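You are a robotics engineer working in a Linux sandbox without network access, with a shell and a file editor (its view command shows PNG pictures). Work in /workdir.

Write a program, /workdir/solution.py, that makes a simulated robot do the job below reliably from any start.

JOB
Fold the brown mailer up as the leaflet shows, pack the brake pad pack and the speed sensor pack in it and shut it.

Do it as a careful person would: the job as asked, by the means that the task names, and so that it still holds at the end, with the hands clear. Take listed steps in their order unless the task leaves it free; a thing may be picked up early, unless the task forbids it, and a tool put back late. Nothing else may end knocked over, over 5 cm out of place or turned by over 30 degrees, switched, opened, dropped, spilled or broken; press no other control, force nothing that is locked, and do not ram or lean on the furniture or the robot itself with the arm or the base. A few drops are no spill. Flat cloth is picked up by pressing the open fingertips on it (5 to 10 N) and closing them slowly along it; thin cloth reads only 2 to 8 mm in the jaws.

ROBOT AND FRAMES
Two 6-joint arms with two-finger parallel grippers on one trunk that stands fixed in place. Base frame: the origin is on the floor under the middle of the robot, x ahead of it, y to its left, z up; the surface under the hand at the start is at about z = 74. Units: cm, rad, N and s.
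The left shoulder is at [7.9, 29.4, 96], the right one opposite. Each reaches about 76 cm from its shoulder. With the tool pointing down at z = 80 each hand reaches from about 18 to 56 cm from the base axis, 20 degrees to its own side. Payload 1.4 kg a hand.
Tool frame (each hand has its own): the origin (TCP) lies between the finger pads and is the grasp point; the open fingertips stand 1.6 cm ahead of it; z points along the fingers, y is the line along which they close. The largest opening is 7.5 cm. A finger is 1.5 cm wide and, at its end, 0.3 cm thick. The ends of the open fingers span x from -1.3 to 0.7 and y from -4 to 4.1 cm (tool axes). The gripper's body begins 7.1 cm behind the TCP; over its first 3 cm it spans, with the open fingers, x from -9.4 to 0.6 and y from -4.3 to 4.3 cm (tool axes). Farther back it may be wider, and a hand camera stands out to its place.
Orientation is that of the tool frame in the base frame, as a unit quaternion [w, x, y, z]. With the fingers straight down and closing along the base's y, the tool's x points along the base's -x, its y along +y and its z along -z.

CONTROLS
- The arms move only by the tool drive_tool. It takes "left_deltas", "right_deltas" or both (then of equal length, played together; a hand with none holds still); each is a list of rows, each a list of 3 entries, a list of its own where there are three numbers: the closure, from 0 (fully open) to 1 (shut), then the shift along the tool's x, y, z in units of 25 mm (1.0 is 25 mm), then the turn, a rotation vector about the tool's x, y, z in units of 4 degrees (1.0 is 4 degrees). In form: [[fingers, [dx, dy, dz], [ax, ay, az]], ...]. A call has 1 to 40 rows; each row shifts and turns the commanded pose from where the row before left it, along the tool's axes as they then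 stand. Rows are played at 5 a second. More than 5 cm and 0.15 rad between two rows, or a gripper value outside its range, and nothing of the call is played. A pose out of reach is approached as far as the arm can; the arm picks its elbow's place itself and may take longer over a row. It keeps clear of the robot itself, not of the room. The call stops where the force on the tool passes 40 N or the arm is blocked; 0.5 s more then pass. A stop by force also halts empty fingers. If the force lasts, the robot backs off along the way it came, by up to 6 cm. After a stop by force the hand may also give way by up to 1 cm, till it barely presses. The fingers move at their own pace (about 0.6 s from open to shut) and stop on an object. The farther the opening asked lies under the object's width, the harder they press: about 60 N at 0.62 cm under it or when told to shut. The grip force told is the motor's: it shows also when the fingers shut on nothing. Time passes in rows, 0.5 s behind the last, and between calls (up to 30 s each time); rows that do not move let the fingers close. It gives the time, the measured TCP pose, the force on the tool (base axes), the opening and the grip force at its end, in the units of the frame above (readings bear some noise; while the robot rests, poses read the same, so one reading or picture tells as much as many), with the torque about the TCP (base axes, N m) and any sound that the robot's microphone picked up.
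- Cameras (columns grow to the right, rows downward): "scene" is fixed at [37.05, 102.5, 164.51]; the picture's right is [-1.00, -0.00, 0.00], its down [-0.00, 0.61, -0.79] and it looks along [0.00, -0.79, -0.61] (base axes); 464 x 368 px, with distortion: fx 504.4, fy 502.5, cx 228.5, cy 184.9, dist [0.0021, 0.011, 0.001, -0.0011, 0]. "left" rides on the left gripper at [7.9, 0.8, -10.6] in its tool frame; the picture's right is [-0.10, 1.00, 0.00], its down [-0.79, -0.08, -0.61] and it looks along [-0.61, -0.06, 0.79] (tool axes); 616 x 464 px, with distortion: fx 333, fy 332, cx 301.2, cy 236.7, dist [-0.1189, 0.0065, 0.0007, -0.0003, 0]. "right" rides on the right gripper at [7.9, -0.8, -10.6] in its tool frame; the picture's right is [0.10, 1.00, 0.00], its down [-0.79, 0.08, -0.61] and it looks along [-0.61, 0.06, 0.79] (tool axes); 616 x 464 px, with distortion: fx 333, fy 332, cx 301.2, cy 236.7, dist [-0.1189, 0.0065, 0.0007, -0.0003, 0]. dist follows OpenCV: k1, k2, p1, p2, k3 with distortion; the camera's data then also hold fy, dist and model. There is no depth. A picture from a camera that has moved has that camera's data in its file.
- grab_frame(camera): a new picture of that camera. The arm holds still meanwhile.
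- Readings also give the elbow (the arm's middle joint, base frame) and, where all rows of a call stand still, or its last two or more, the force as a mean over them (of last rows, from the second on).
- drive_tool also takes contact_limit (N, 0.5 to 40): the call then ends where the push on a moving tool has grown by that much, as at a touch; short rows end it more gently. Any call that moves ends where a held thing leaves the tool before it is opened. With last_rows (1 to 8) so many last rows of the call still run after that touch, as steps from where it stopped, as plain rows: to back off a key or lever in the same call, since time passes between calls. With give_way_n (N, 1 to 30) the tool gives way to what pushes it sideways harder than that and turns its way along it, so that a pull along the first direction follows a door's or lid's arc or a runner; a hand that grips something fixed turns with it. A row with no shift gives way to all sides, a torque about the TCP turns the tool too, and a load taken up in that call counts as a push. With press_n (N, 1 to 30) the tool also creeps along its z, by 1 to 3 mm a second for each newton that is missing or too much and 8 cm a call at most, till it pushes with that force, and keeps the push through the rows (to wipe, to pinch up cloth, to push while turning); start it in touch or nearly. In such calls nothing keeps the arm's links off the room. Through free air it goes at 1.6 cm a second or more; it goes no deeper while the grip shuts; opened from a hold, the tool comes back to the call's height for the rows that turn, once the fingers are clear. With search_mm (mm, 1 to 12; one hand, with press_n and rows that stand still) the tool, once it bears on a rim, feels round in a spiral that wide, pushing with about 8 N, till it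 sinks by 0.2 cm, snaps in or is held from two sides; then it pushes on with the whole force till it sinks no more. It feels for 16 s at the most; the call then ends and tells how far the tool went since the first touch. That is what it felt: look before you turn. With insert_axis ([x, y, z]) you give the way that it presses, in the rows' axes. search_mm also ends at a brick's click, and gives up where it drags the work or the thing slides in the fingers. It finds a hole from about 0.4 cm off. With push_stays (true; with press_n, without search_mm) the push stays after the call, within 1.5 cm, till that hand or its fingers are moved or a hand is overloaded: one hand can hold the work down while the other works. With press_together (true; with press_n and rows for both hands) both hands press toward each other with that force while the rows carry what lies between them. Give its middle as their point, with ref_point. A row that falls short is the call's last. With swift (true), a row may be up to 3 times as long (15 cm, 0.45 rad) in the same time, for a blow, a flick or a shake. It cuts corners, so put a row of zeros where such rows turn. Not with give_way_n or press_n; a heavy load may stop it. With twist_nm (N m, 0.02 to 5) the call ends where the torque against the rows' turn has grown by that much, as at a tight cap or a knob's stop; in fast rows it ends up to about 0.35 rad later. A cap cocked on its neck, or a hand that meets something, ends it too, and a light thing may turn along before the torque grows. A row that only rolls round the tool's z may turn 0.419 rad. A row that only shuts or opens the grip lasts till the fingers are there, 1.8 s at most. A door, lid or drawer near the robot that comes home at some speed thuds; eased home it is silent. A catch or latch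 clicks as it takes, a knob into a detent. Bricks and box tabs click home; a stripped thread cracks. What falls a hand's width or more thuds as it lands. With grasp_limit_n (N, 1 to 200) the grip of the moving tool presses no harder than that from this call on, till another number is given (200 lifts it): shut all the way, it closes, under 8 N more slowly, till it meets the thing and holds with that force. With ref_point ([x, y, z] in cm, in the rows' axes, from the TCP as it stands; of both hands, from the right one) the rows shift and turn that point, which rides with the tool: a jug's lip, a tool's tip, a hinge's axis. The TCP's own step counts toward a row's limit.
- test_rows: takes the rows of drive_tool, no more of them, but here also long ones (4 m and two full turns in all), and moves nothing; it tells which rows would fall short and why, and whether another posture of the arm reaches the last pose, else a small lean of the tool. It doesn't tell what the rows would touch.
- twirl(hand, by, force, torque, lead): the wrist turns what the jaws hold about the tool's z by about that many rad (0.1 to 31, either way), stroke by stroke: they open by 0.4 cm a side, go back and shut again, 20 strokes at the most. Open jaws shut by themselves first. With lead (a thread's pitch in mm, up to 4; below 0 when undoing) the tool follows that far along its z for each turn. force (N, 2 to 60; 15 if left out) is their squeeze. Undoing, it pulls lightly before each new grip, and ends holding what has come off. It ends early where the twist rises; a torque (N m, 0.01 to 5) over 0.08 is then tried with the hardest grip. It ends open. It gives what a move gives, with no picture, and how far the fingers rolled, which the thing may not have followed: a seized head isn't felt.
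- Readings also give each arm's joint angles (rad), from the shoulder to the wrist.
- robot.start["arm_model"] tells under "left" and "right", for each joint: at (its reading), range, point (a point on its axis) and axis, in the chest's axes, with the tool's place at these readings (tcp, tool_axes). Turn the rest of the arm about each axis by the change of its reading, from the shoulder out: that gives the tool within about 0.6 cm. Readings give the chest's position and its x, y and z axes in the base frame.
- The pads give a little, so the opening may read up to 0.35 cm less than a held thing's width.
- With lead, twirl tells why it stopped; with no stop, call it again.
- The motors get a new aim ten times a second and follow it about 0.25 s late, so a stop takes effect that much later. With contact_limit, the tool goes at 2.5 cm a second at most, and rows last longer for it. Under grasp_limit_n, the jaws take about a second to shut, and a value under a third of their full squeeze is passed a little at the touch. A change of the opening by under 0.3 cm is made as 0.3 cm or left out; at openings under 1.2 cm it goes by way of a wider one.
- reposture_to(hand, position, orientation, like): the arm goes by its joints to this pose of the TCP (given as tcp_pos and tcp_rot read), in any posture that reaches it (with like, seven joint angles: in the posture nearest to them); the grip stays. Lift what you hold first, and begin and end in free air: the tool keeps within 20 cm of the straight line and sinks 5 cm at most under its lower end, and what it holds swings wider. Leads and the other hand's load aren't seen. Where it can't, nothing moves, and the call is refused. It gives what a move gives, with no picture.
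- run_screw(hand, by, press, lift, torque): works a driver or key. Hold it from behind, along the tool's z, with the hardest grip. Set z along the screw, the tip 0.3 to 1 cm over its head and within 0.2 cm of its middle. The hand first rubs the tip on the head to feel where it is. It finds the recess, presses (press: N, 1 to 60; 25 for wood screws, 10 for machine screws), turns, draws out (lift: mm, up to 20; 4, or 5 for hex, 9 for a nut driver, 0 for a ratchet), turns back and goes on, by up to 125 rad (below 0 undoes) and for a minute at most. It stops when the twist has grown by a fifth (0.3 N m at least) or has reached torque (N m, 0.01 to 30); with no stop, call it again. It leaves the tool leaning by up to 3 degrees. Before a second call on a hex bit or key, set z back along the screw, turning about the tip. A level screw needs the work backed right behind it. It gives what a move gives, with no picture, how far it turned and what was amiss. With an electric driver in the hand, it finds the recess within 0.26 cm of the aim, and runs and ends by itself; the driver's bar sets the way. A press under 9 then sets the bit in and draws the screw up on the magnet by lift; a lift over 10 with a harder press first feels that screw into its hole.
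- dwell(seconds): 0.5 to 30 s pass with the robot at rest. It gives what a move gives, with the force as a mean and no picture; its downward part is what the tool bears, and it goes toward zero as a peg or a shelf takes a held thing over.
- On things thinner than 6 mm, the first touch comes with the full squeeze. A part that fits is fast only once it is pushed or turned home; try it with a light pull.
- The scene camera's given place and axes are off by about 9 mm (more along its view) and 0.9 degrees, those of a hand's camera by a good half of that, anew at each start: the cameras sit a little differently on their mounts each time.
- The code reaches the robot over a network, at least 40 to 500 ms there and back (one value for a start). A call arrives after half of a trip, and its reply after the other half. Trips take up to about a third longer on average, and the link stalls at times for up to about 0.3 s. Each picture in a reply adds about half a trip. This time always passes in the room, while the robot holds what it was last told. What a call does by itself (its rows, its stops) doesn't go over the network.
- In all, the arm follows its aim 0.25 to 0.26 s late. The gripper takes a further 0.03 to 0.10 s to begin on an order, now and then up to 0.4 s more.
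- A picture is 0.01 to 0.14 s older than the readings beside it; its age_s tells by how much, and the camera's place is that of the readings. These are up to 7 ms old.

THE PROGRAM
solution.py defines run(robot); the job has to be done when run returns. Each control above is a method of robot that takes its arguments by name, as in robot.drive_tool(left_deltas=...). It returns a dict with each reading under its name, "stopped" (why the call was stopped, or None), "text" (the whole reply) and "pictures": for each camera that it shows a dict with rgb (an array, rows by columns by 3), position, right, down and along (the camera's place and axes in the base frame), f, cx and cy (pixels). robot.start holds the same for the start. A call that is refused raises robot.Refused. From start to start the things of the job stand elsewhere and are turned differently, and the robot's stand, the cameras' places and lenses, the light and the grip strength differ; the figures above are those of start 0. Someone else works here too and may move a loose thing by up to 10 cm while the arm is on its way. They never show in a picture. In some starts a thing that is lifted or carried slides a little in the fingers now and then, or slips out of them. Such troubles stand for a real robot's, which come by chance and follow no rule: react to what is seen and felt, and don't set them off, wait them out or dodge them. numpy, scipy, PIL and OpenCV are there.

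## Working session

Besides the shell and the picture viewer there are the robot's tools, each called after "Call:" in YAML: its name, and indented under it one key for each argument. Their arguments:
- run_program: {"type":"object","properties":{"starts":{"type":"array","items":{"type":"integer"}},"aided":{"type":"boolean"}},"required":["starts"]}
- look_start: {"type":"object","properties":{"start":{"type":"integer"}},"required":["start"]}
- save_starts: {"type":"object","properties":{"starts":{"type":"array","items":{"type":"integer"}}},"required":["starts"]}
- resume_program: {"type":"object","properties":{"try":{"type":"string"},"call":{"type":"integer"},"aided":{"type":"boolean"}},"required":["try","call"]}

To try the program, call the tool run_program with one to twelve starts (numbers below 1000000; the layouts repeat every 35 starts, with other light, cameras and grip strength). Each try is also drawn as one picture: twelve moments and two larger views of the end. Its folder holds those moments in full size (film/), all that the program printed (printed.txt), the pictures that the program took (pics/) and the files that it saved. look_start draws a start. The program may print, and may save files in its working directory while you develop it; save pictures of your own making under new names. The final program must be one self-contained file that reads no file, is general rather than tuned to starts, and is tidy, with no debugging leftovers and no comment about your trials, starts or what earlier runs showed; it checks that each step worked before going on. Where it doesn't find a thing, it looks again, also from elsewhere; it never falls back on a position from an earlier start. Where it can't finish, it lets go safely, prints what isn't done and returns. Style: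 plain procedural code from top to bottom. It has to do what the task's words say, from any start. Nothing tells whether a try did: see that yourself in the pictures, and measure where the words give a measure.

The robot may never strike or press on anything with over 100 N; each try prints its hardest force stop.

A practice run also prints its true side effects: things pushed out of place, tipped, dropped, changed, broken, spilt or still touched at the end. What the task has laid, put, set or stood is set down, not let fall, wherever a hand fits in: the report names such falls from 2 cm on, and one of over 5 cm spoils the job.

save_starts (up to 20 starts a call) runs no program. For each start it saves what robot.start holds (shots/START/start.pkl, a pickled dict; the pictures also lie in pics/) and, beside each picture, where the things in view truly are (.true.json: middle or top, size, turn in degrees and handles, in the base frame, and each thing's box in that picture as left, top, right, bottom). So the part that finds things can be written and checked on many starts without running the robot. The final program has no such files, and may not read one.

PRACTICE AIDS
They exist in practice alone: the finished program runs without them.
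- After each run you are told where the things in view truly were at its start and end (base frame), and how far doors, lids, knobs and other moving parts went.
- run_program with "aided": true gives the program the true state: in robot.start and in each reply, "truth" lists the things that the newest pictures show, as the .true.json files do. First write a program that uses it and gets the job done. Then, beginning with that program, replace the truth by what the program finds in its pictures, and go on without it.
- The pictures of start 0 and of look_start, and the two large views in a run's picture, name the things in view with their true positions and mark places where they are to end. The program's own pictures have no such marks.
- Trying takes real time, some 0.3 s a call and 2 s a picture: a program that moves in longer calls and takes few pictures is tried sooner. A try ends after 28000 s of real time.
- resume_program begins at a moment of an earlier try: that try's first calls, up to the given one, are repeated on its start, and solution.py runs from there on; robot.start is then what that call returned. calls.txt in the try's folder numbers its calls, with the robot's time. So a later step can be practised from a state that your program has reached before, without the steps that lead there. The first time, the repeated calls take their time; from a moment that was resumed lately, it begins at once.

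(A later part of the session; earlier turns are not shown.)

```bash
cd /workdir; cat src/a_arm.py src/d_model.py
```

```text
import cv2
import numpy as np
from scipy.optimize import least_squares
from scipy.spatial.transform import Rotation

TABLE = 74.0
HANDS = ("left", "right")
SIDE = {"left": 1, "right": -1}
OTHER = {"left": "right", "right": "left"}
DOWN = np.diag([-1.0, 1.0, -1.0])
TIP = 1.6
JAW = 7.5
BACKLASH = np.array([3.2, 1.5, 0.5, 3.3, 3.3, 4.5]) * 1e-3
DRAG_UP = np.array([6.0, 23.0, 13.0, 22.0, 19.0, 19.0]) * 1e-3
DRAG_DOWN = np.array([6.0, 29.0, 20.0, 24.0, 20.0, 19.0]) * 1e-3
STIFFNESS = np.array([80.0, 80.0, 80.0, 10.0, 10.0, 10.0])
# An arm's errors: joint offsets, camera shift and turn, sag of four joints, shoulder shift and turn.
ERROR_MEAN = np.r_[np.zeros(12), 0.008, 0.009, 0.011, -0.005, 0, 0, 0, 0, -0.008, 0]
ERROR_SPREAD = np.r_[0.012, 0.02, 0.02, 0.035, 0.035, 0.04, [0.5] * 3, [0.008] * 3, [0.006] * 4, 0.6, 0.4, 0.25, [0.006] * 3]

S = {}


class Hitch(Exception):
    """A step could not be done this time."""


# ---------------------------------------------------------------- geometry

def turn(axis, degrees):
    return Rotation.from_euler(axis, degrees, degrees=True).as_matrix()


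def spin(vector):
    return cv2.Rodrigues(np.asarray(vector, float))[0]


def unspin(R):
    return Rotation.from_matrix(R).as_rotvec()


def unit(v):
    v = np.asarray(v, float)
    return v / np.linalg.norm(v)


def frame(z, x):
    z = unit(z)
    x = unit(np.asarray(x, float) - z * np.dot(x, z))
    return np.c_[x, np.cross(z, x), z]


def wrap(degrees):
    return (degrees + 180.0) % 360.0 - 180.0


# ---------------------------------------------------------------- the arms

def about(axis, angle):
    """The turn about one of the three axes, for any number of angles."""
    R = np.zeros(np.shape(angle) + (3, 3))
    a, b = (axis + 1) % 3, (axis + 2) % 3
    R[..., axis, axis] = 1
    R[..., a, a] = R[..., b, b] = np.cos(angle)
    R[..., b, a] = np.sin(angle)
    R[..., a, b] = -R[..., b, a]
    return R


def links(hand, q):
    """The shoulder, the elbow, the forearm's end and the wrist, for any number of postures."""
    slopes = np.stack([0 * q[..., 0] + np.pi / 2, q[..., 1], q[..., 1] + q[..., 2] - 0.2402, q[..., 1:4].sum(-1)])
    lengths = np.array([2, 26.4, 25.22, 7.4]).reshape((4,) + (1,) * (q.ndim - 1))
    out, up = np.cumsum(lengths * np.sin(slopes), 0), np.cumsum(lengths * np.cos(slopes), 0)
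    return np.stack([6 + out * np.cos(q[..., 0]), 30 * SIDE[hand] + out * np.sin(q[..., 0]), 96 + up], -1)


def forward(hand, q):
    """The TCP's pose at the given joint angles, as the robot reckons it."""
    R = about(2, q[..., 0]) @ about(1, q[..., 1:4].sum(-1) - np.pi) @ about(0, q[..., 4]) @ about(2, q[..., 5]) @ DOWN
    return links(hand, q)[3] + 16.63 * R[..., 2] + 4.4 * R[..., 0], R


def inverse(hand, p, R):
    """The joint angles for poses, and the room that is left to the nearest limit (below 0: out of reach)."""
    w = p - 16.63 * R[..., 2] - 4.4 * R[..., 0] - [6, 30 * SIDE[hand], 96]
    yaw = np.arctan2(w[..., 1], w[..., 0])
    M = about(2, -yaw) @ R @ DOWN
    pitch, roll = np.arctan2(M[..., 0, 2], M[..., 2, 2]), np.arctan2(M[..., 1, 0], M[..., 1, 1])
    lean = -np.arcsin(np.clip(M[..., 1, 2], -1, 1))
    out, up = np.hypot(w[..., 0], w[..., 1]) - 2 + 7.4 * np.sin(pitch), w[..., 2] + 7.4 * np.cos(pitch)
    span = np.hypot(out, up)
    bend = np.arccos(np.clip((span ** 2 - 26.4 ** 2 - 25.22 ** 2) / (2 * 26.4 * 25.22), -1, 1))
    shoulder = np.arctan2(out, up) - np.arctan2(25.22 * np.sin(bend), 26.4 + 25.22 * np.cos(bend))
    elbow = bend + 0.2402
    q = np.stack([yaw, shoulder, elbow, pitch - shoulder - elbow + np.pi, lean, roll], -1)
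    return q, np.min([(51.62 - span) / 10, 1.536 - abs(q[..., 3]), 1.536 - abs(lean), 2.06 - abs(roll), 3.05 - elbow], 0)


def deflection(q, errors):
    """How far the links stand from what the motors read: offsets, and sag under their own weight."""
    pitch = q[1] + q[2] + q[3] - np.pi
    wrist = -np.sin(pitch) * (7.4 + 5.6 * np.cos(q[4]))
    elbow = wrist + 50.4 * np.sin(q[1] + q[2] - 0.2402)
    shoulder = elbow + 92.4 * np.sin(q[1])
    load = np.array([shoulder / 100, elbow / 50, wrist / 10, np.sin(q[4]) * np.cos(pitch)])
    return errors[:6] + np.r_[0, errors[12:16] * load, 0]


def true_pose(hand, q, lag=0.0, errors=None):
    errors = S[hand]["errors"] if errors is None else errors
    p, R = forward(hand, q + deflection(q, errors) - BACKLASH * lag)
    foot, lean = np.array([6, 30 * SIDE[hand], 92.0]), spin(errors[19:22])
    return foot + lean @ (p - foot) + errors[16:19], lean @ R


def joints_for(hand, p, R):
    """The motor angles that truly bring the TCP to a pose, and the room left to the limits."""
    errors = S[hand]["errors"]
    foot, lean = np.array([6, 30 * SIDE[hand], 92.0]), spin(errors[19:22])
    q, room = inverse(hand, foot + lean.T @ (p - errors[16:19] - foot), lean.T @ R)
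    q = q - deflection(q - deflection(q, errors), errors)
    return q, min(room, 1.536 - abs(q[3]), 1.536 - abs(q[4]), 2.06 - abs(q[5]))


def jacobian(hand, q):
    p, R = forward(hand, q)
    moved = [forward(hand, q + 1e-5 * e) for e in np.eye(6)]
    return np.array([np.r_[a - p, unspin(B @ R.T)] for a, B in moved]).T / 1e-5


def effort(hand, q, force):
    """How far the motors have to aim beyond q for the fingertips to push with a force."""
    if not np.any(force):
        return np.zeros(6)
    moment = np.cross(TIP * forward(hand, q)[1][:, 2], force[:3]) + 100 * force[3:]
    return jacobian(hand, q).T @ np.r_[force[:3], moment] / 100 / STIFFNESS


def listen(reply):
    S["clicks"] += str(reply.get("heard")).count("click")
    return reply


def take_readings(reply):
    S["reply"] = listen(reply)
    for hand in HANDS:
        arm, j, side = S[hand], reply[hand + "_joint angles"], SIDE[hand]
        arm["q"] = np.array([-side * j[0], j[1], j[3], j[4], side * (j[5] - np.pi / 2), side * j[6]])
        arm["opening"], arm["squeeze"] = reply[hand + "_opening"], reply[hand + "_finger_force"]
        arm.setdefault("aim", arm["q"].copy())
        arm.setdefault("asked", arm["opening"])
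        pull = arm["aim"] - arm["q"] - effort(hand, arm["q"], arm["force"])
        arm["lag"] = np.clip(pull / np.where(pull > 0, DRAG_UP, DRAG_DOWN), -1, 1)


def set_up(robot):
    S.clear()
    S.update(robot=robot, box=np.array([200.0, 0, 0]), home=np.array([43.0, 0, -90]), folds=dict(FLAT), packs={}, clicks=0, fixed={}, attempt=0,
             inside=np.full(GRID.shape[:2], 99.0), apart=np.full(GRID.shape[:2], 99.0),
             spread=np.diag(np.r_[np.zeros(FOLDS.stop), ERROR_SPREAD, ERROR_SPREAD] ** 2))
    for hand in HANDS:
        S[hand] = {"errors": ERROR_MEAN.copy(), "force": np.zeros(6), "load": 0.0, "whites": []}
    take_readings(robot.start)


def pose_of(hand):
    """Where the fingertips truly are, and the tool's axes."""
    p, R = true_pose(hand, S[hand]["q"], S[hand]["lag"])
    return p + TIP * R[:, 2], R


def play(aims):
    """Plays, for each hand named, a list of (motor aim, opening). Says whether all of it was played."""
    count = max(len(steps) for steps in aims.values())
    steps = {hand: [(S[hand]["aim"], None)] + list(s) + [s[-1]] * (count - len(s)) for hand, s in aims.items()}
    rows, ends = {hand: [] for hand in aims}, {hand: [] for hand in aims}
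    for k in range(count):
        parts = 1
        for hand, s in steps.items():
            (p0, R0), (p1, R1) = forward(hand, s[k][0]), forward(hand, s[k + 1][0])
            parts = max(parts, int(max(np.linalg.norm(p1 - p0) / 4.6, np.linalg.norm(unspin(R0.T @ R1)) / 0.14)) + 1)
        for hand, s in steps.items():
            between, closure = np.linspace(s[k][0], s[k + 1][0], parts + 1), float(np.clip(1 - s[k + 1][1] / JAW, 0, 1))
            for q0, q1 in zip(between[:-1], between[1:]):
                (p0, R0), (p1, R1) = forward(hand, q0), forward(hand, q1)
                rows[hand].append([closure, (R0.T @ (p1 - p0) / 2.5).tolist(), (np.degrees(unspin(R0.T @ R1)) / 4).tolist()])
                ends[hand].append((q1, s[k + 1][1]))
    total = len(next(iter(rows.values())))
    for first in range(0, total, 40):
        last = min(first + 40, total) - 1
        reply = S["robot"].drive_tool(**{hand + "_deltas": rows[hand][first:last + 1] for hand in rows})
        for hand in rows:
            S[hand]["aim"], S[hand]["asked"] = ends[hand][last]
        take_readings(reply)
        dev_reply(reply)
        if reply["stopped"] or "out of reach" in reply["text"]:
            idle = {hand: [(q, S[hand]["asked"]) for q in np.linspace(S[hand]["q"], S[hand]["aim"], 6)[1:]]
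                    for hand in HANDS if hand not in rows and S[hand]["force"].any()}
            S["harmless"] = any(why in (reply["stopped"] or "") for why in ("left the tool", "blocked"))
            for hand in HANDS if reply["stopped"] else rows:
                S[hand].update(aim=S[hand]["q"].copy(), force=S[hand]["force"] * (S["harmless"] and hand in idle))
            if S["harmless"] and idle:
                play(idle)
            return False
    return True


def within_limits(q):
    return np.clip(q, [-2.5, -1.5, 0.27, -1.53, -1.53, -2.05], [2.5, 2.05, 3.04, 1.53, 1.53, 2.05])


def against_friction(hand, route):
    """For a route of (posture, opening, force), motor aims that lead each joint by its friction and its load."""
    arm = S[hand]
    lag, before, aims = arm["lag"], arm["q"], []
    for q, opening, force in route:
        lag = np.clip(lag + (q - before) / 0.003, -1, 1)
        before, arm["force"] = q, force
        lead = lag * (np.where(lag > 0, DRAG_UP, DRAG_DOWN) + BACKLASH) + effort(hand, q, force)
        aims.append((within_limits(q + lead), opening))
    return aims


def stop(tip, R=np.eye(3), opening=0.0, force=(0, 0, 0), step=1.5, exact=0.0, **more):
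    """A point on a hand's way: step is its pace there in cm a row, exact how near it has to come."""
    return dict(tip=np.asarray(tip, float), R=R, opening=opening, force=np.r_[force, 0, 0, 0.0][:6], step=step, exact=exact, **more)


def route_through(hand, way):
    route, last = [], stop(*pose_of(hand), opening=S[hand]["asked"], force=S[hand]["force"])
    for goal in way:
        swing = unspin(last["R"].T @ goal["R"])
        rows = max(np.linalg.norm(goal["tip"] - last["tip"]) / goal["step"], np.linalg.norm(swing) / min(0.13, 0.1 * goal["step"]),
                   np.linalg.norm(goal["force"] - last["force"]) / 3, abs(goal["opening"] - last["opening"]) / goal["step"] / 1.5)
        rows = goal.get("rows", int(rows) + 1)
        for t in np.arange(1, rows + 1) / rows:
            tip, opening, force = [last[key] + (goal[key] - last[key]) * t for key in ("tip", "opening", "force")]
            R = last["R"] @ spin(swing * t)
            q, room = joints_for(hand, tip - TIP * R[:, 2], R)
            if room < -0.1:
                raise Hitch("a pose is out of the %s arm's reach" % hand)
            route.append((q, opening, force))
        last = goal
    return route


def move(hand, way):
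    """Takes the fingertips along a way of stops. Says whether nothing stopped them."""
    first = 0
    for k, goal in enumerate(way):
        if goal["exact"] or goal.get("pause") or S.get('verbose',0)>1 or k == len(way) - 1:
            for _ in range(3):
                aims = against_friction(hand, route_through(hand, way[first:k + 1]))
                if play({hand: aims + aims[-1:] * int(goal.get("pause", 0) / 0.2)}):
                    break
                first += int(np.argmin([np.linalg.norm(pose_of(hand)[0] - s["tip"]) for s in way[first:k + 1]]))
                if not S["harmless"] or np.linalg.norm(pose_of(hand)[0] - way[first]["tip"]) > 3:
                    return False
            if goal["exact"]:
                settle(hand, goal)
            dev_stop(hand, goal)
            if np.linalg.norm(pose_of(hand)[0] - goal["tip"]) > goal.get("near", 99):
                return False
            first = k + 1
    return True


def settle(hand, goal, tries=4):
    """Corrects each joint by what it still misses."""
    arm = S[hand]
    wanted = joints_for(hand, goal["tip"] - TIP * goal["R"][:, 2], goal["R"])[0]
    for _ in range(tries):
        if not goal["exact"] < np.linalg.norm(pose_of(hand)[0] - goal["tip"]) < goal.get("mend", 1.2):
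            break
        miss = wanted - (arm["q"] - BACKLASH * arm["lag"])
        drag = np.where(miss > 0, DRAG_UP, -DRAG_DOWN)
        rest = arm["q"] + effort(hand, arm["q"], arm["force"])
        aim = np.where((arm["aim"] - rest) / drag > 0.4, arm["aim"] + miss, rest + miss + 0.8 * drag)
        aim = np.where(np.abs(miss) > [0.0012, 0.0015, 0.0015, 0.003, 0.004, 0.01], aim, arm["aim"])
        if not play({hand: [(within_limits(aim), arm["asked"])]}):
            break


def jaws(hand, opening, rows=2):
    play({hand: [(S[hand]["aim"], opening)] * rows})


def wait(seconds):
    take_readings(S["robot"].dwell(seconds=seconds))


# ---------------------------------------------------------------- the mailer

def panel_table():
    """Each panel's parent, a point on its crease, the way it points from there, and its corners, all lying flat."""
    def both(half):
        return half + [(-x, y) for x, y in half[::-1]]

    table = {"base": (None, (0, 5.65), (0, -1), both([(9.32, -5.65), (9.32, 5.65)])),
             "front": ("base", (0, -5.65), (0, -1), both([(9, -11.37), (9, -5.65)])),
             "back": ("base", (0, 5.65), (0, 1), both([(9, 5.65), (9, 11.45)])),
             "lid": ("back", (0, 11.45), (0, 1), both([(8.2, 11.45), (8.2, 22.43)])),
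             "tuck": ("lid", (0, 22.43), (0, 1), both([(7.75, 22.43), (7.75, 25.2), (7.4, 26.4), (6.6, 27.25), (5.6, 27.5)]))}
    ear = [(9, 5.98), (14.1, 5.98), (14.1, 9.65), (11.6, 11.05), (9, 11.2)]
    for side, mark in ((1, "+"), (-1, "-")):
        for name, parent, corners in (
                ("front ear", "front", [(x, -y) for x, y in ear]),
                ("back ear", "back", ear),
                ("wing", "lid", [(8.2, 11.7), (9.2, 11.9), (10.2, 12.55), (11.3, 13.7), (13, 16.2), (13, 20.05), (8.2, 21.7)]),
                ("outer", "base", [(9.32, -5.8), (15.12, -5.8), (15.12, 5.8), (9.32, 5.8)]),
                ("top", "outer" + mark, [(15.12, -5.42), (15.8, -5.42), (15.8, 5.42), (15.12, 5.42)]),
                ("inner", "top" + mark, [(15.8, -5.42), (21.3, -5.1), (21.3, 5.1), (15.8, 5.42)])):
            table[name + mark] = (parent, (side * corners[0][0], 0), (side, 0), [(side * x, y) for x, y in corners])
    panels = {}
    for name, (parent, crease, outward, corners) in table.items():
        corners = np.array(corners, float)
        sides = np.roll(corners, -1, 0) - corners
        normals = sides[:, ::-1] * [1, -1] / np.linalg.norm(sides, axis=1)[:, None]
        normals *= np.sign(((corners - corners.mean(0)) * normals).sum(1))[:, None]
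        panels[name] = {"parent": parent, "crease": np.r_[crease, MID], "axis": np.cross(np.r_[outward, 0.0], [0, 0, 1.0]),
                        "corners": corners, "normals": normals, "limits": (corners * normals).sum(1)}
    return panels


MID = 0.15
PANELS = panel_table()
FLAT = {name: 0.0 for name in PANELS}


def box_frame(box):
    """The mailer's origin and axes from its x, y, heading and, where it is lifted, its height."""
    return np.array([box[0], box[1], TABLE + sum(box[3:])]), turn("z", box[2])


def folded(folds):
    """For each panel, the turn and shift that take it from lying flat to where it is, in the mailer's frame."""
    places = {None: (np.eye(3), np.zeros(3))}
    for name, panel in PANELS.items():
        R, t = places[panel["parent"]]
        own = spin(panel["axis"] * np.radians(folds[name]))
        places[name] = (R @ own, t + R @ (panel["crease"] - own @ panel["crease"]))
    return places


def on_panel(name, point, folds):
    R, t = folded(folds)[name]
    return R @ np.asarray(point, float) + t


def gaps_to_card(points, folds):
    """For each panel, its name and how far points, in the mailer's frame, are from it."""
    for name, (R, t) in list(folded(folds).items())[1:]:
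        local = (points - t) @ R
        beside = np.maximum((local[..., :2] @ PANELS[name]["normals"].T - PANELS[name]["limits"]).max(-1), 0)
        yield name, np.hypot(beside, local[..., 2] - MID) - MID


# ---------------------------------------------------------------- the table, as a map with one cell a centimetre

GRID = np.stack(np.meshgrid(np.arange(-20, 105.0), np.arange(-90, 91.0), TABLE, indexing="ij"), -1)[:, :, 0]


def cell(points):
    cells = np.clip(np.round(np.asarray(points)[..., :2] - GRID[0, 0, :2]), 0, np.array(GRID.shape[:2]) - 1).astype(int)
    return cells[..., 0], cells[..., 1]


def gap_to_things(points):
    """How far points are from the things that are no part of the job; these are low or lean away."""
    return S["apart"][cell(points)] + 0.45 * (points[..., 2] - TABLE)


def distance_out(mask):
    """How far each cell is outside a region; below 0 within it."""
    mask = mask.astype(np.uint8)
    return np.clip(cv2.distanceTransform(1 - mask, cv2.DIST_L2, 5) - cv2.distanceTransform(mask, cv2.DIST_L2, 5), -99, 99)


def largest(mask):
    _, labels, stats, _ = cv2.connectedComponentsWithStats(mask.astype(np.uint8))
    return labels == 1 + stats[1:, 4].argmax() if mask.any() else mask > 0


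def hull_of(mask):
    hull = np.zeros(mask.shape, np.uint8)
    if mask.any():
        cv2.fillConvexPoly(hull, cv2.convexHull(np.argwhere(mask)[:, ::-1].astype(np.int32)), 1)
    return hull > 0


def opened(mask, size):
    return cv2.morphologyEx(mask.astype(np.uint8), cv2.MORPH_OPEN, np.ones((size, size))) > 0


def grown(mask, size):
    return cv2.dilate(mask.astype(np.uint8), np.ones((size, size))) > 0


# ---------------------------------------------------------------- the arms' bulk, as balls (x, y, z, radius)

def finger_balls():
    balls = []
    for depth, thick, back in ((0.2, 0.35, 0.7), (0.9, 0.5, 1.4), (1.7, 0.65, 2.2), (2.6, 0.9, 3.0), (3.6, 1.25, 4.0),
                               (4.8, 1.7, 5.2), (6.0, 2.3, 7.2), (7.2, 2.9, 9.4)):
        for x in np.linspace(0.65 - thick / 2, thick / 2 - back, min(int((back + 0.65) / 0.9) + 1, 4)):
            balls.append([x, thick / 2, TIP - depth, thick / 2])
    return np.array(balls)


FINGER = finger_balls()
BODY = np.array([[x, y, -8.1, 1.7] for x in (-8, -5.6, -3.2, -0.8) for y in (-3.2, 0, 3.2)]
                + [[-4.4, 0, -11, 3.1], [-4.4, 0, -14, 3.1], [8.8, 0, -11.8, 2.3], [5.5, 0, -13, 1.2], [2, 0, -13, 1.2]])
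# The balls that make up each finger, the hand, its camera, the wrist, the forearm and the upper arm.
LIMBS = [np.arange(len(FINGER)), len(FINGER) + np.arange(len(FINGER))] + [
    2 * len(FINGER) + np.array(limb) for limb in (range(14), (14, 15, 16), (17, 18, 22), range(22, 28), (19, 20, 21))]


def arm_balls(hand, q, opening):
    """The balls of an arm, in the base frame, for any number of postures; the fingers' come first."""
    p, R = forward(hand, q)
    fingers = FINGER + [0, opening / 2, 0, 0]
    own = np.r_[fingers, fingers * [1, -1, 1, 1], BODY]
    centres = p[..., None, :] + own[:, :3] @ np.swapaxes(R, -1, -2)
    shoulder, elbow, knuckle, wrist = links(hand, q)
    hinge = about(2, q[..., 0])[..., 1]
    crook = elbow + 0.24 * np.cross(knuckle - elbow, hinge)
    chain = [wrist, wrist + 0.7 * np.cross(wrist - knuckle, hinge), elbow, (elbow + shoulder) / 2, 0.75 * elbow + 0.25 * shoulder]
    chain += [knuckle + (crook - knuckle) * t for t in (0, 0.2, 0.4, 0.6, 0.8, 1)]
    return np.concatenate([centres, np.stack(chain, -2)], -2), np.r_[own[:, 3], [3.7] * len(chain)]
```

```bash
cd /workdir; cat src/e_plan.py src/g_hands.py
```

```text
# ---------------------------------------------------------------- choosing how the hands stand

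UP = np.array([0.0, 0.0, 1.0])
FINGERS = 2 * len(FINGER)
TIPS = np.r_[np.tile(FINGER[:, 2] > -0.5, 2), np.zeros(len(BODY) + 11, bool)]
HULL = np.array([[0, 3.3, -0.4, 3.5], [0, -3.3, -0.4, 3.5], [-4.3, 0, -7.3, 8.5], [8.7, 0, -12.1, 3.5]])
SWAYING = ("lid", "tuck", "wing+", "wing-")
COARSE = np.r_[np.tile((FINGER[:, 2] > 1.2) | (FINGER[:, 2] < -2.5), 2), np.ones(len(BODY) + 11, bool)]


def to_room(point):
    origin, B = box_frame(S["box"])
    return origin + B @ np.asarray(point, float)


def to_mailer(points, box=None):
    origin, B = box_frame(S["box"] if box is None else box)
    return (points - origin) @ B


def pokes(toward, spread, tilts, best, step=30):
    """Tool axes that point down and, tilted, toward a heading or beside it, at any roll; with what each costs."""
    options = []
    for tilt in tilts:
        for aside in spread if tilt else [0]:
            R = turn("z", np.degrees(np.arctan2(toward[1], toward[0])) + aside) @ turn("y", -tilt) @ DOWN
            options += [(R @ turn("z", roll), abs(tilt - best) / 150 + abs(aside) / 300) for roll in range(0, 360, step)]
    return options


def straddles(across, pitches, best=0.0):
    """Tool axes whose fingers close along a line, pitched about it; with what each costs."""
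    across = unit(across)
    z = unit(across * across[2] - UP)
    return [(spin(across * np.radians(pitch)) @ frame(z, flip * np.cross(across, z)), abs(pitch - best) / 150)
            for pitch in pitches for flip in (1, -1)]


def clearance(centres, radii, at):
    """How clear an arm's balls are, at a stop, of the card, the table and the packs: 1 is ample, 0 touches.

    The fingertips may touch the panels that the stop names under touch, the whole fingers those under grip.
    """
    local, folds = to_mailer(centres, at.get("box")), dict(S["folds"], **at.get("folds", {}))
    finger = np.arange(len(radii)) < FINGERS
    ample, gap = np.where(finger, 0.5, 1.3), np.full(local.shape[:-1], 99.0)
    for name, near in gaps_to_card(local, folds):
        if name in at.get("clasp", ()):
            continue
        if name in at.get("grip", ()):
            near = near + 99 * finger
        elif name in at.get("touch", ()):
            near = near + 99 * TIPS + 0.4 * finger
        elif name in SWAYING:
            near = near - at.get("sway", 0.1) * np.maximum(local[..., 2] - 3, 0)
        gap = np.minimum(gap, near)
    gap = np.min([gap, np.where(TIPS, 99, centres[..., 2] - TABLE), gap_to_things(centres)], 0)
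    for name, pack in S["packs"].items():
        if name not in at.get("grip", ()):
            near = (centres - pack["at"]) @ turn("z", pack["yaw"]) - [0, 0, pack["size"][2] / 2]
            gap = np.minimum(gap, np.linalg.norm(np.maximum(np.abs(near) - pack["size"] / 2, 0), axis=-1) - 0.5)
    return ((gap - radii) / ample).min(-1)


def gap_to_body(hand, q):
    """How far the hull that the robot keeps round a hand is from its chest and shoulders."""
    p, R = forward(hand, q)
    centres = np.abs(p[..., None, :] + HULL[:, :3] @ np.swapaxes(R, -1, -2))
    chest = np.linalg.norm(np.maximum(centres - [14.6, 40, 85.3], 0), axis=-1)
    shoulder = np.linalg.norm(np.maximum(np.abs(centres - [6.8, 30, 92]) - [0, 0, 5], 0), axis=-1) - 3.7
    return (np.minimum(chest, shoulder) - HULL[:, 3]).min(-1)


def gap_between(a, a_radii, b, b_radii):
    a, b = a[..., COARSE, :], b[..., COARSE, :]
    squares = (a ** 2).sum(-1)[..., :, None] + (b ** 2).sum(-1)[..., None, :] - 2 * a @ np.swapaxes(b, -1, -2)
    return (np.sqrt(np.maximum(squares, 0)) - a_radii[COARSE, None] - b_radii[COARSE]).min((-1, -2))


def rate(hand, way, options, keep):
    """The best of the options (axes, cost, shift) for a hand to go a way: (score, axes, shift, balls at each stop)."""
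    axes, costs = np.array([o[0] for o in options]), np.array([o[1] for o in options])
    shifts = np.array([o[2] if len(o) > 2 else np.zeros(3) for o in options])
    costs = costs + 0.25 * (S["attempt"] > 0) * np.random.default_rng(S["attempt"]).random(len(costs))
    postures, score = [], np.ones(len(options))
    for s in way:
        origin, B = box_frame(s.get("box", S["box"]))
        R = B @ s["R"] @ axes
        q, room = inverse(hand, origin + (s["tip"] + shifts @ s["R"].T) @ B.T - TIP * R[..., 2], R)
        postures.append(q)
        score = np.min([score, (room - 0.03) / 0.15, (gap_to_body(hand, q) - 0.8 - np.linalg.norm(s["force"]) / 8) / 2.5], 0)
    alive, balls = np.nonzero(score > 0)[0], []
    if not len(alive):
        return []
    for s, q in zip(way, postures):
        balls.append(arm_balls(hand, q[alive], s["opening"]))
        score[alive] = np.minimum(score[alive], clearance(*balls[-1], s))
    centres = np.stack([b[0] for b in balls], 1).astype(np.float32)
    order = [k for k in np.argsort(costs[alive] - score[alive])[:keep] if score[alive[k]] > 0]
    return [dict(score=score[alive[k]], cost=costs[alive[k]], axes=axes[alive[k]], shift=shifts[alive[k]], balls=centres[k],
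                 radii=balls[0][1]) for k in order]


def grips(inward, pitches, best=0.0):
    """Tool axes, in a flat panel's frame, that take it by its faces; with what each costs."""
    z = np.r_[inward, 0.0]
    return [(turn("z", p) @ frame(z, flip * np.cross(UP, z)), abs(p - best) / 150) for p in pitches for flip in (1, -1)]


def shifted(options, shifts):
    """Each of the options at each of some shifts (x, y, z, cost)."""
    return [(R, cost + shift[3], np.array(shift[:3], float)) for R, cost in options for shift in shifts]


def holding_way(way):
    return [stop([0, 0, 0.3], force=-20 * UP, folds=s.get("folds", {}), touch=s.get("under", ("base", "outer+", "outer-"))) for s in way]


def holds(spots, tilts=(0, 15, 28, 40, 50)):
    """Ways to press a closed hand on any of some spots (x, y, z, cost)."""
    return shifted([(R, np.arccos(-R[2, 2]) / 4) for R, _ in pokes([1, 0], range(0, 360, 30), tilts, 0)[::2]], spots)


def standing(hand):
    """An arm where it is, in the form of a rated option."""
    centres, radii = arm_balls(hand, S[hand]["q"] + deflection(S[hand]["q"], S[hand]["errors"]), S[hand]["opening"])
    return dict(score=1.0, cost=0.0, balls=centres[None], radii=radii)


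def best_plan(way, options, other_way=None, other_options=None, hands=HANDS):
    """Which hand goes a way and how, and how the other goes its own (without one, it stays where it is); or None."""
    best, plan = -9.0, None
    for hand in hands:
        firsts = rate(hand, way, options, 40)
        seconds = rate(OTHER[hand], other_way, other_options, 250) if firsts and other_way else [standing(OTHER[hand])]
        count = min(len(way), len(other_way or way))
        for first in firsts if seconds else []:
            if first["score"] - first["cost"] <= best:
                break
            apart = gap_between(first["balls"][:count], first["radii"], np.array([s["balls"][:count] for s in seconds]), first["radii"]).min(1)
            score = np.minimum(np.minimum([s["score"] for s in seconds], (apart - 2.5) / 3.5), first["score"])
            total = np.where(score > 0, score - first["cost"] - [s["cost"] for s in seconds], -9)
            if total.max() > best:
                k = total.argmax()
                best, plan = total[k], dict(first, hand=hand, score=score[k], other=dict(seconds[k], hand=OTHER[hand]))
    return plan


def choose(way, options, other_way=None, other_options=None, hands=HANDS):
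    """The best plan; where there is none, a place at which there would be one becomes the box's home."""
    plan = best_plan(way, options, other_way, other_options, hands)
    if plan:
        dev_plan(plan)
        return plan
    for shift in ((0, 0, 0), (2, 0, 0), (-2, 0, 0), (0, 4, 0), (0, -4, 0), (0, 0, 12), (0, 0, -12), (4, 0, 0)):
        there = [stops and [dict(s, box=S["home"] + shift) for s in stops] for stops in (way, other_way)]
        plan = best_plan(there[0], options, there[1], other_options, hands)
        if plan and plan["score"] > 0.2:
            S["home"] = S["home"] + shift
            break
    raise Hitch("the hands find no room for this")


def in_room(plan, way):
    """A way in the mailer's frame, as the chosen hand goes it."""
    stops = []
    for s in way:
        origin, B = box_frame(s.get("box", S["box"]))
        stops.append(dict(s, tip=origin + B @ (s["tip"] + s["R"] @ plan["shift"]), R=B @ s["R"] @ plan["axes"], force=(s["force"].reshape(2, 3) @ B.T).ravel()))
    return stops


def travel(hand, goal):
    """Goes to a stop through free air, by the joints, over or round whatever is in the way."""
    arm, other = S[hand], S[OTHER[hand]]
    if np.abs(arm["aim"] - arm["q"]).max() > 0.06 and not arm["force"].any():
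        arm["aim"] = arm["q"] + np.clip(arm["aim"] - arm["q"], -0.5 * DRAG_DOWN, 0.5 * DRAG_UP)
    start, end = arm["q"], within_limits(joints_for(hand, goal["tip"] - TIP * goal["R"][:, 2], goal["R"])[0])
    obstacle = arm_balls(OTHER[hand], other["q"], other["opening"])
    opening, outmost = max(arm["asked"], goal["opening"]), max(SIDE[hand] * start[0], SIDE[hand] * end[0], 0.6)
    chance, best, t = np.random.default_rng(0), (-99.0, None), np.linspace(0, 1, 12)[:, None]
    for attempt in range(80):
        lift = np.array([0, -0.12 * min(attempt, 3 + attempt % 3), 0, 0, 0, 0])
        vias = [within_limits(q + lift + chance.normal(0, [0.3, 0.15, 0.15, 0.2, 0.2, 0.3]) * (attempt > 5)) for q in (start, end)]
        for via in vias:
            via[0] = SIDE[hand] * min(SIDE[hand] * via[0], outmost)
        corners = [start] + vias + [end]
        path = np.concatenate([a + (b - a) * t for a, b in zip(corners[:-1], corners[1:])])
        centres, radii = arm_balls(hand, path + deflection(start, arm["errors"]), opening)
        clear = np.min([clearance(centres, radii + arm["load"] * TIPS, {}) / 2.5,
                        gap_between(centres, radii, *obstacle) / 5, gap_to_body(hand, path) / 2.5], 0)
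        tips = forward(hand, path)[0]
        needed = np.minimum(min(clear[0], 1) + np.linalg.norm(tips - tips[0], axis=1) / 8 - 0.15,
                            min(clear[-1], 1) + np.linalg.norm(tips - tips[-1], axis=1) / 8 - 0.15)
        margin = (clear - np.minimum(needed, 1)).min()
        if margin > best[0]:
            best = margin, corners
        if margin >= 0:
            break
    dev_travel(hand, attempt, best[0])
    route = []
    for a, b in zip(best[1][:-1], best[1][1:]):
        rows = int(np.ceil(max(np.linalg.norm(forward(hand, a)[0] - forward(hand, b)[0]) / 3.5, np.abs(a - b).max() / 0.125)))
        route += [(a + (b - a) * k / rows, arm["asked"], np.zeros(6)) for k in range(1, rows + 1)]
    route.append((end, goal["opening"], np.zeros(6)))
    if not play({hand: against_friction(hand, route)}):
        gone = int(np.argmin([np.abs(q - arm["q"]).max() for q, _, _ in route]))
        play({hand: against_friction(hand, route[:gone][::-1] + [(start, *route[0][1:])])})
        raise Hitch("the %s arm was stopped on its way" % hand)
    if goal["exact"]:
        settle(hand, goal)


# ---------------------------------------------------------------- what every step needs

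ALL = tuple(PANELS)
MARK = {1: "+", -1: "-"}


def posture_stop(hand, q):
    """The stop of an open hand at a posture that is given for the left arm, and mirrored for the right."""
    p, R = true_pose(hand, np.array(q) * [SIDE[hand], 1, 1, 1, SIDE[hand], SIDE[hand]])
    return stop(p + TIP * R[:, 2], R, JAW)


def withdraw(hands=HANDS):
    """Takes hands to where they are out of the way and their cameras see the mailer."""
    for hand in hands:
        rest = posture_stop(hand, [0.45 + np.clip(SIDE[hand] * S["box"][1], -25, 12) / 45, 0.36, 1.85, 1.29, -1.03, 1.1])
        if np.linalg.norm(pose_of(hand)[0] - rest["tip"]) > 4:
            travel(hand, rest)


def free_hands():
    return [hand for hand in HANDS if np.linalg.norm(S[hand]["force"]) < 3]


def observe(worked=None, stir=1.0):
    """Brings the belief up to date with a picture from each hand that bears no load. Says whether they fit."""
    return track([look(hand) for hand in free_hands()], worked, stir)


def views_round(count):
    """Views of the mailer from postures that differ as much as they can."""
    views = []
    for hand in HANDS:
        withdraw([OTHER[hand]])
        options = [(R, 0, -15 * R[:, 2]) for R, _ in pokes([1, 0], range(0, 360, 30), (0, 25, 50), 0)]
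        way, taken = [stop([0, 2, 4], opening=JAW)], [S[hand]["q"]]
        plans, other = rate(hand, way, options, 999), standing(OTHER[hand])
        goals = [in_room(plan, way)[0] for plan in plans
                 if plan["score"] > 0.9 and gap_between(plan["balls"], plan["radii"], other["balls"], plan["radii"])[0] > 6]
        postures = np.array([inverse(hand, goal["tip"], goal["R"])[0] for goal in goals])
        for _ in range(count if goals else 0):
            k = np.linalg.norm((postures[:, None] - taken) * [2, 2, 2, 1, 1, 0.4], axis=2).min(1).argmax()
            taken.append(postures[k])
            travel(hand, goals[k])
            views.append(look(hand))
    withdraw()
    return views


def go(plan, way):
    if not move(plan["hand"], in_room(plan, way)):
        raise Hitch("the %s hand was held up" % plan["hand"])


def approach(plan, first):
    """The chosen hand comes to a stop and makes sure from there where the mailer is."""
    travel(plan["hand"], in_room(plan, [first])[0])
    before = S["box"].copy()
    if not observe(stir=0.5) or np.abs((S["box"] - before) * [1, 1, 0.3]).max() > 2.5:
        raise Hitch("the mailer is not where it was")


def follow(plan, way):
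    approach(plan, way[0])
    go(plan, way[1:])


def press(plan, force):
    """Sets a closed hand on its spot and keeps it pressing there."""
    follow(plan, [stop([0, 0, 4]), stop([0, 0, 1.1], exact=0.25), stop([0, 0, 0.3], step=0.3), stop([0, 0, 0.3], force=-force * UP)])


def let_go(hand, opening=0.0):
    """Takes the load off a hand, opens it if asked, and draws it back along its fingers or upward."""
    tip, R = pose_of(hand)
    move(hand, [stop(tip, R, S[hand]["asked"])])
    if opening:
        jaws(hand, opening, 3)
    away = -R[:, 2] if opening else unit(UP - R[:, 2])
    for back in (6.5, 4, 2):
        if joints_for(hand, tip + back * away - TIP * R[:, 2], R)[1] > 0:
            return move(hand, [stop(tip + back * away, R, S[hand]["asked"], step=2)])


def hands_off():
    """Sets down what is carried, and lets go of everything."""
    S.pop("hold", None)
    for hand in sorted(HANDS, key=lambda hand: np.linalg.norm(S[hand]["force"])):
        tip, R = pose_of(hand)
        if S[hand]["load"] and S[hand]["squeeze"] > 8:
            for height in np.arange(tip[2] - 1, TABLE, -1):
                lower = stop([*tip[:2], height], R, S[hand]["asked"], step=0.5, near=1.2)
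                if joints_for(hand, lower["tip"] - TIP * R[:, 2], R)[1] < 0 or not move(hand, [lower]):
                    break
        S[hand]["load"] = 0.0
        if tip[2] < TABLE + 22:
            let_go(hand, np.clip(S[hand]["asked"] + 1.4, 3, JAW))


def take_stock(worked):
    """Looks at what a step has done, if need be from other sides."""
    withdraw(free_hands())
    if not observe(worked):
        hands_off()
        anywhere = {name: range(0, 121, 8) for name in ALL[1:] if name not in S["fixed"]}
        if not track(views_round(3), {**worked, **anywhere}, 2.0):
            raise Hitch("the mailer is not to be seen")


def achieve(what, done, step, worked=None, tries=4):
    """Repeats a step until the pictures show that it is done; worked names the creases that it bends."""
    for attempt in range(tries):
        if done():
            return
        try:
            S["attempt"] = attempt
            step()
        except Hitch as hitch:
            print("%s: %s" % (what, hitch))
            hands_off()
        take_stock(worked or {})
        dev_step(what)
    if not done():
        raise Hitch("could not " + what)


def riding(name, point, folds, **more):
    """A stop that rides on a panel."""
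    R, t = folded(dict(S["folds"], **folds))[name]
    return stop(R @ np.asarray(point, float) + t, R, folds=folds, **more)
```

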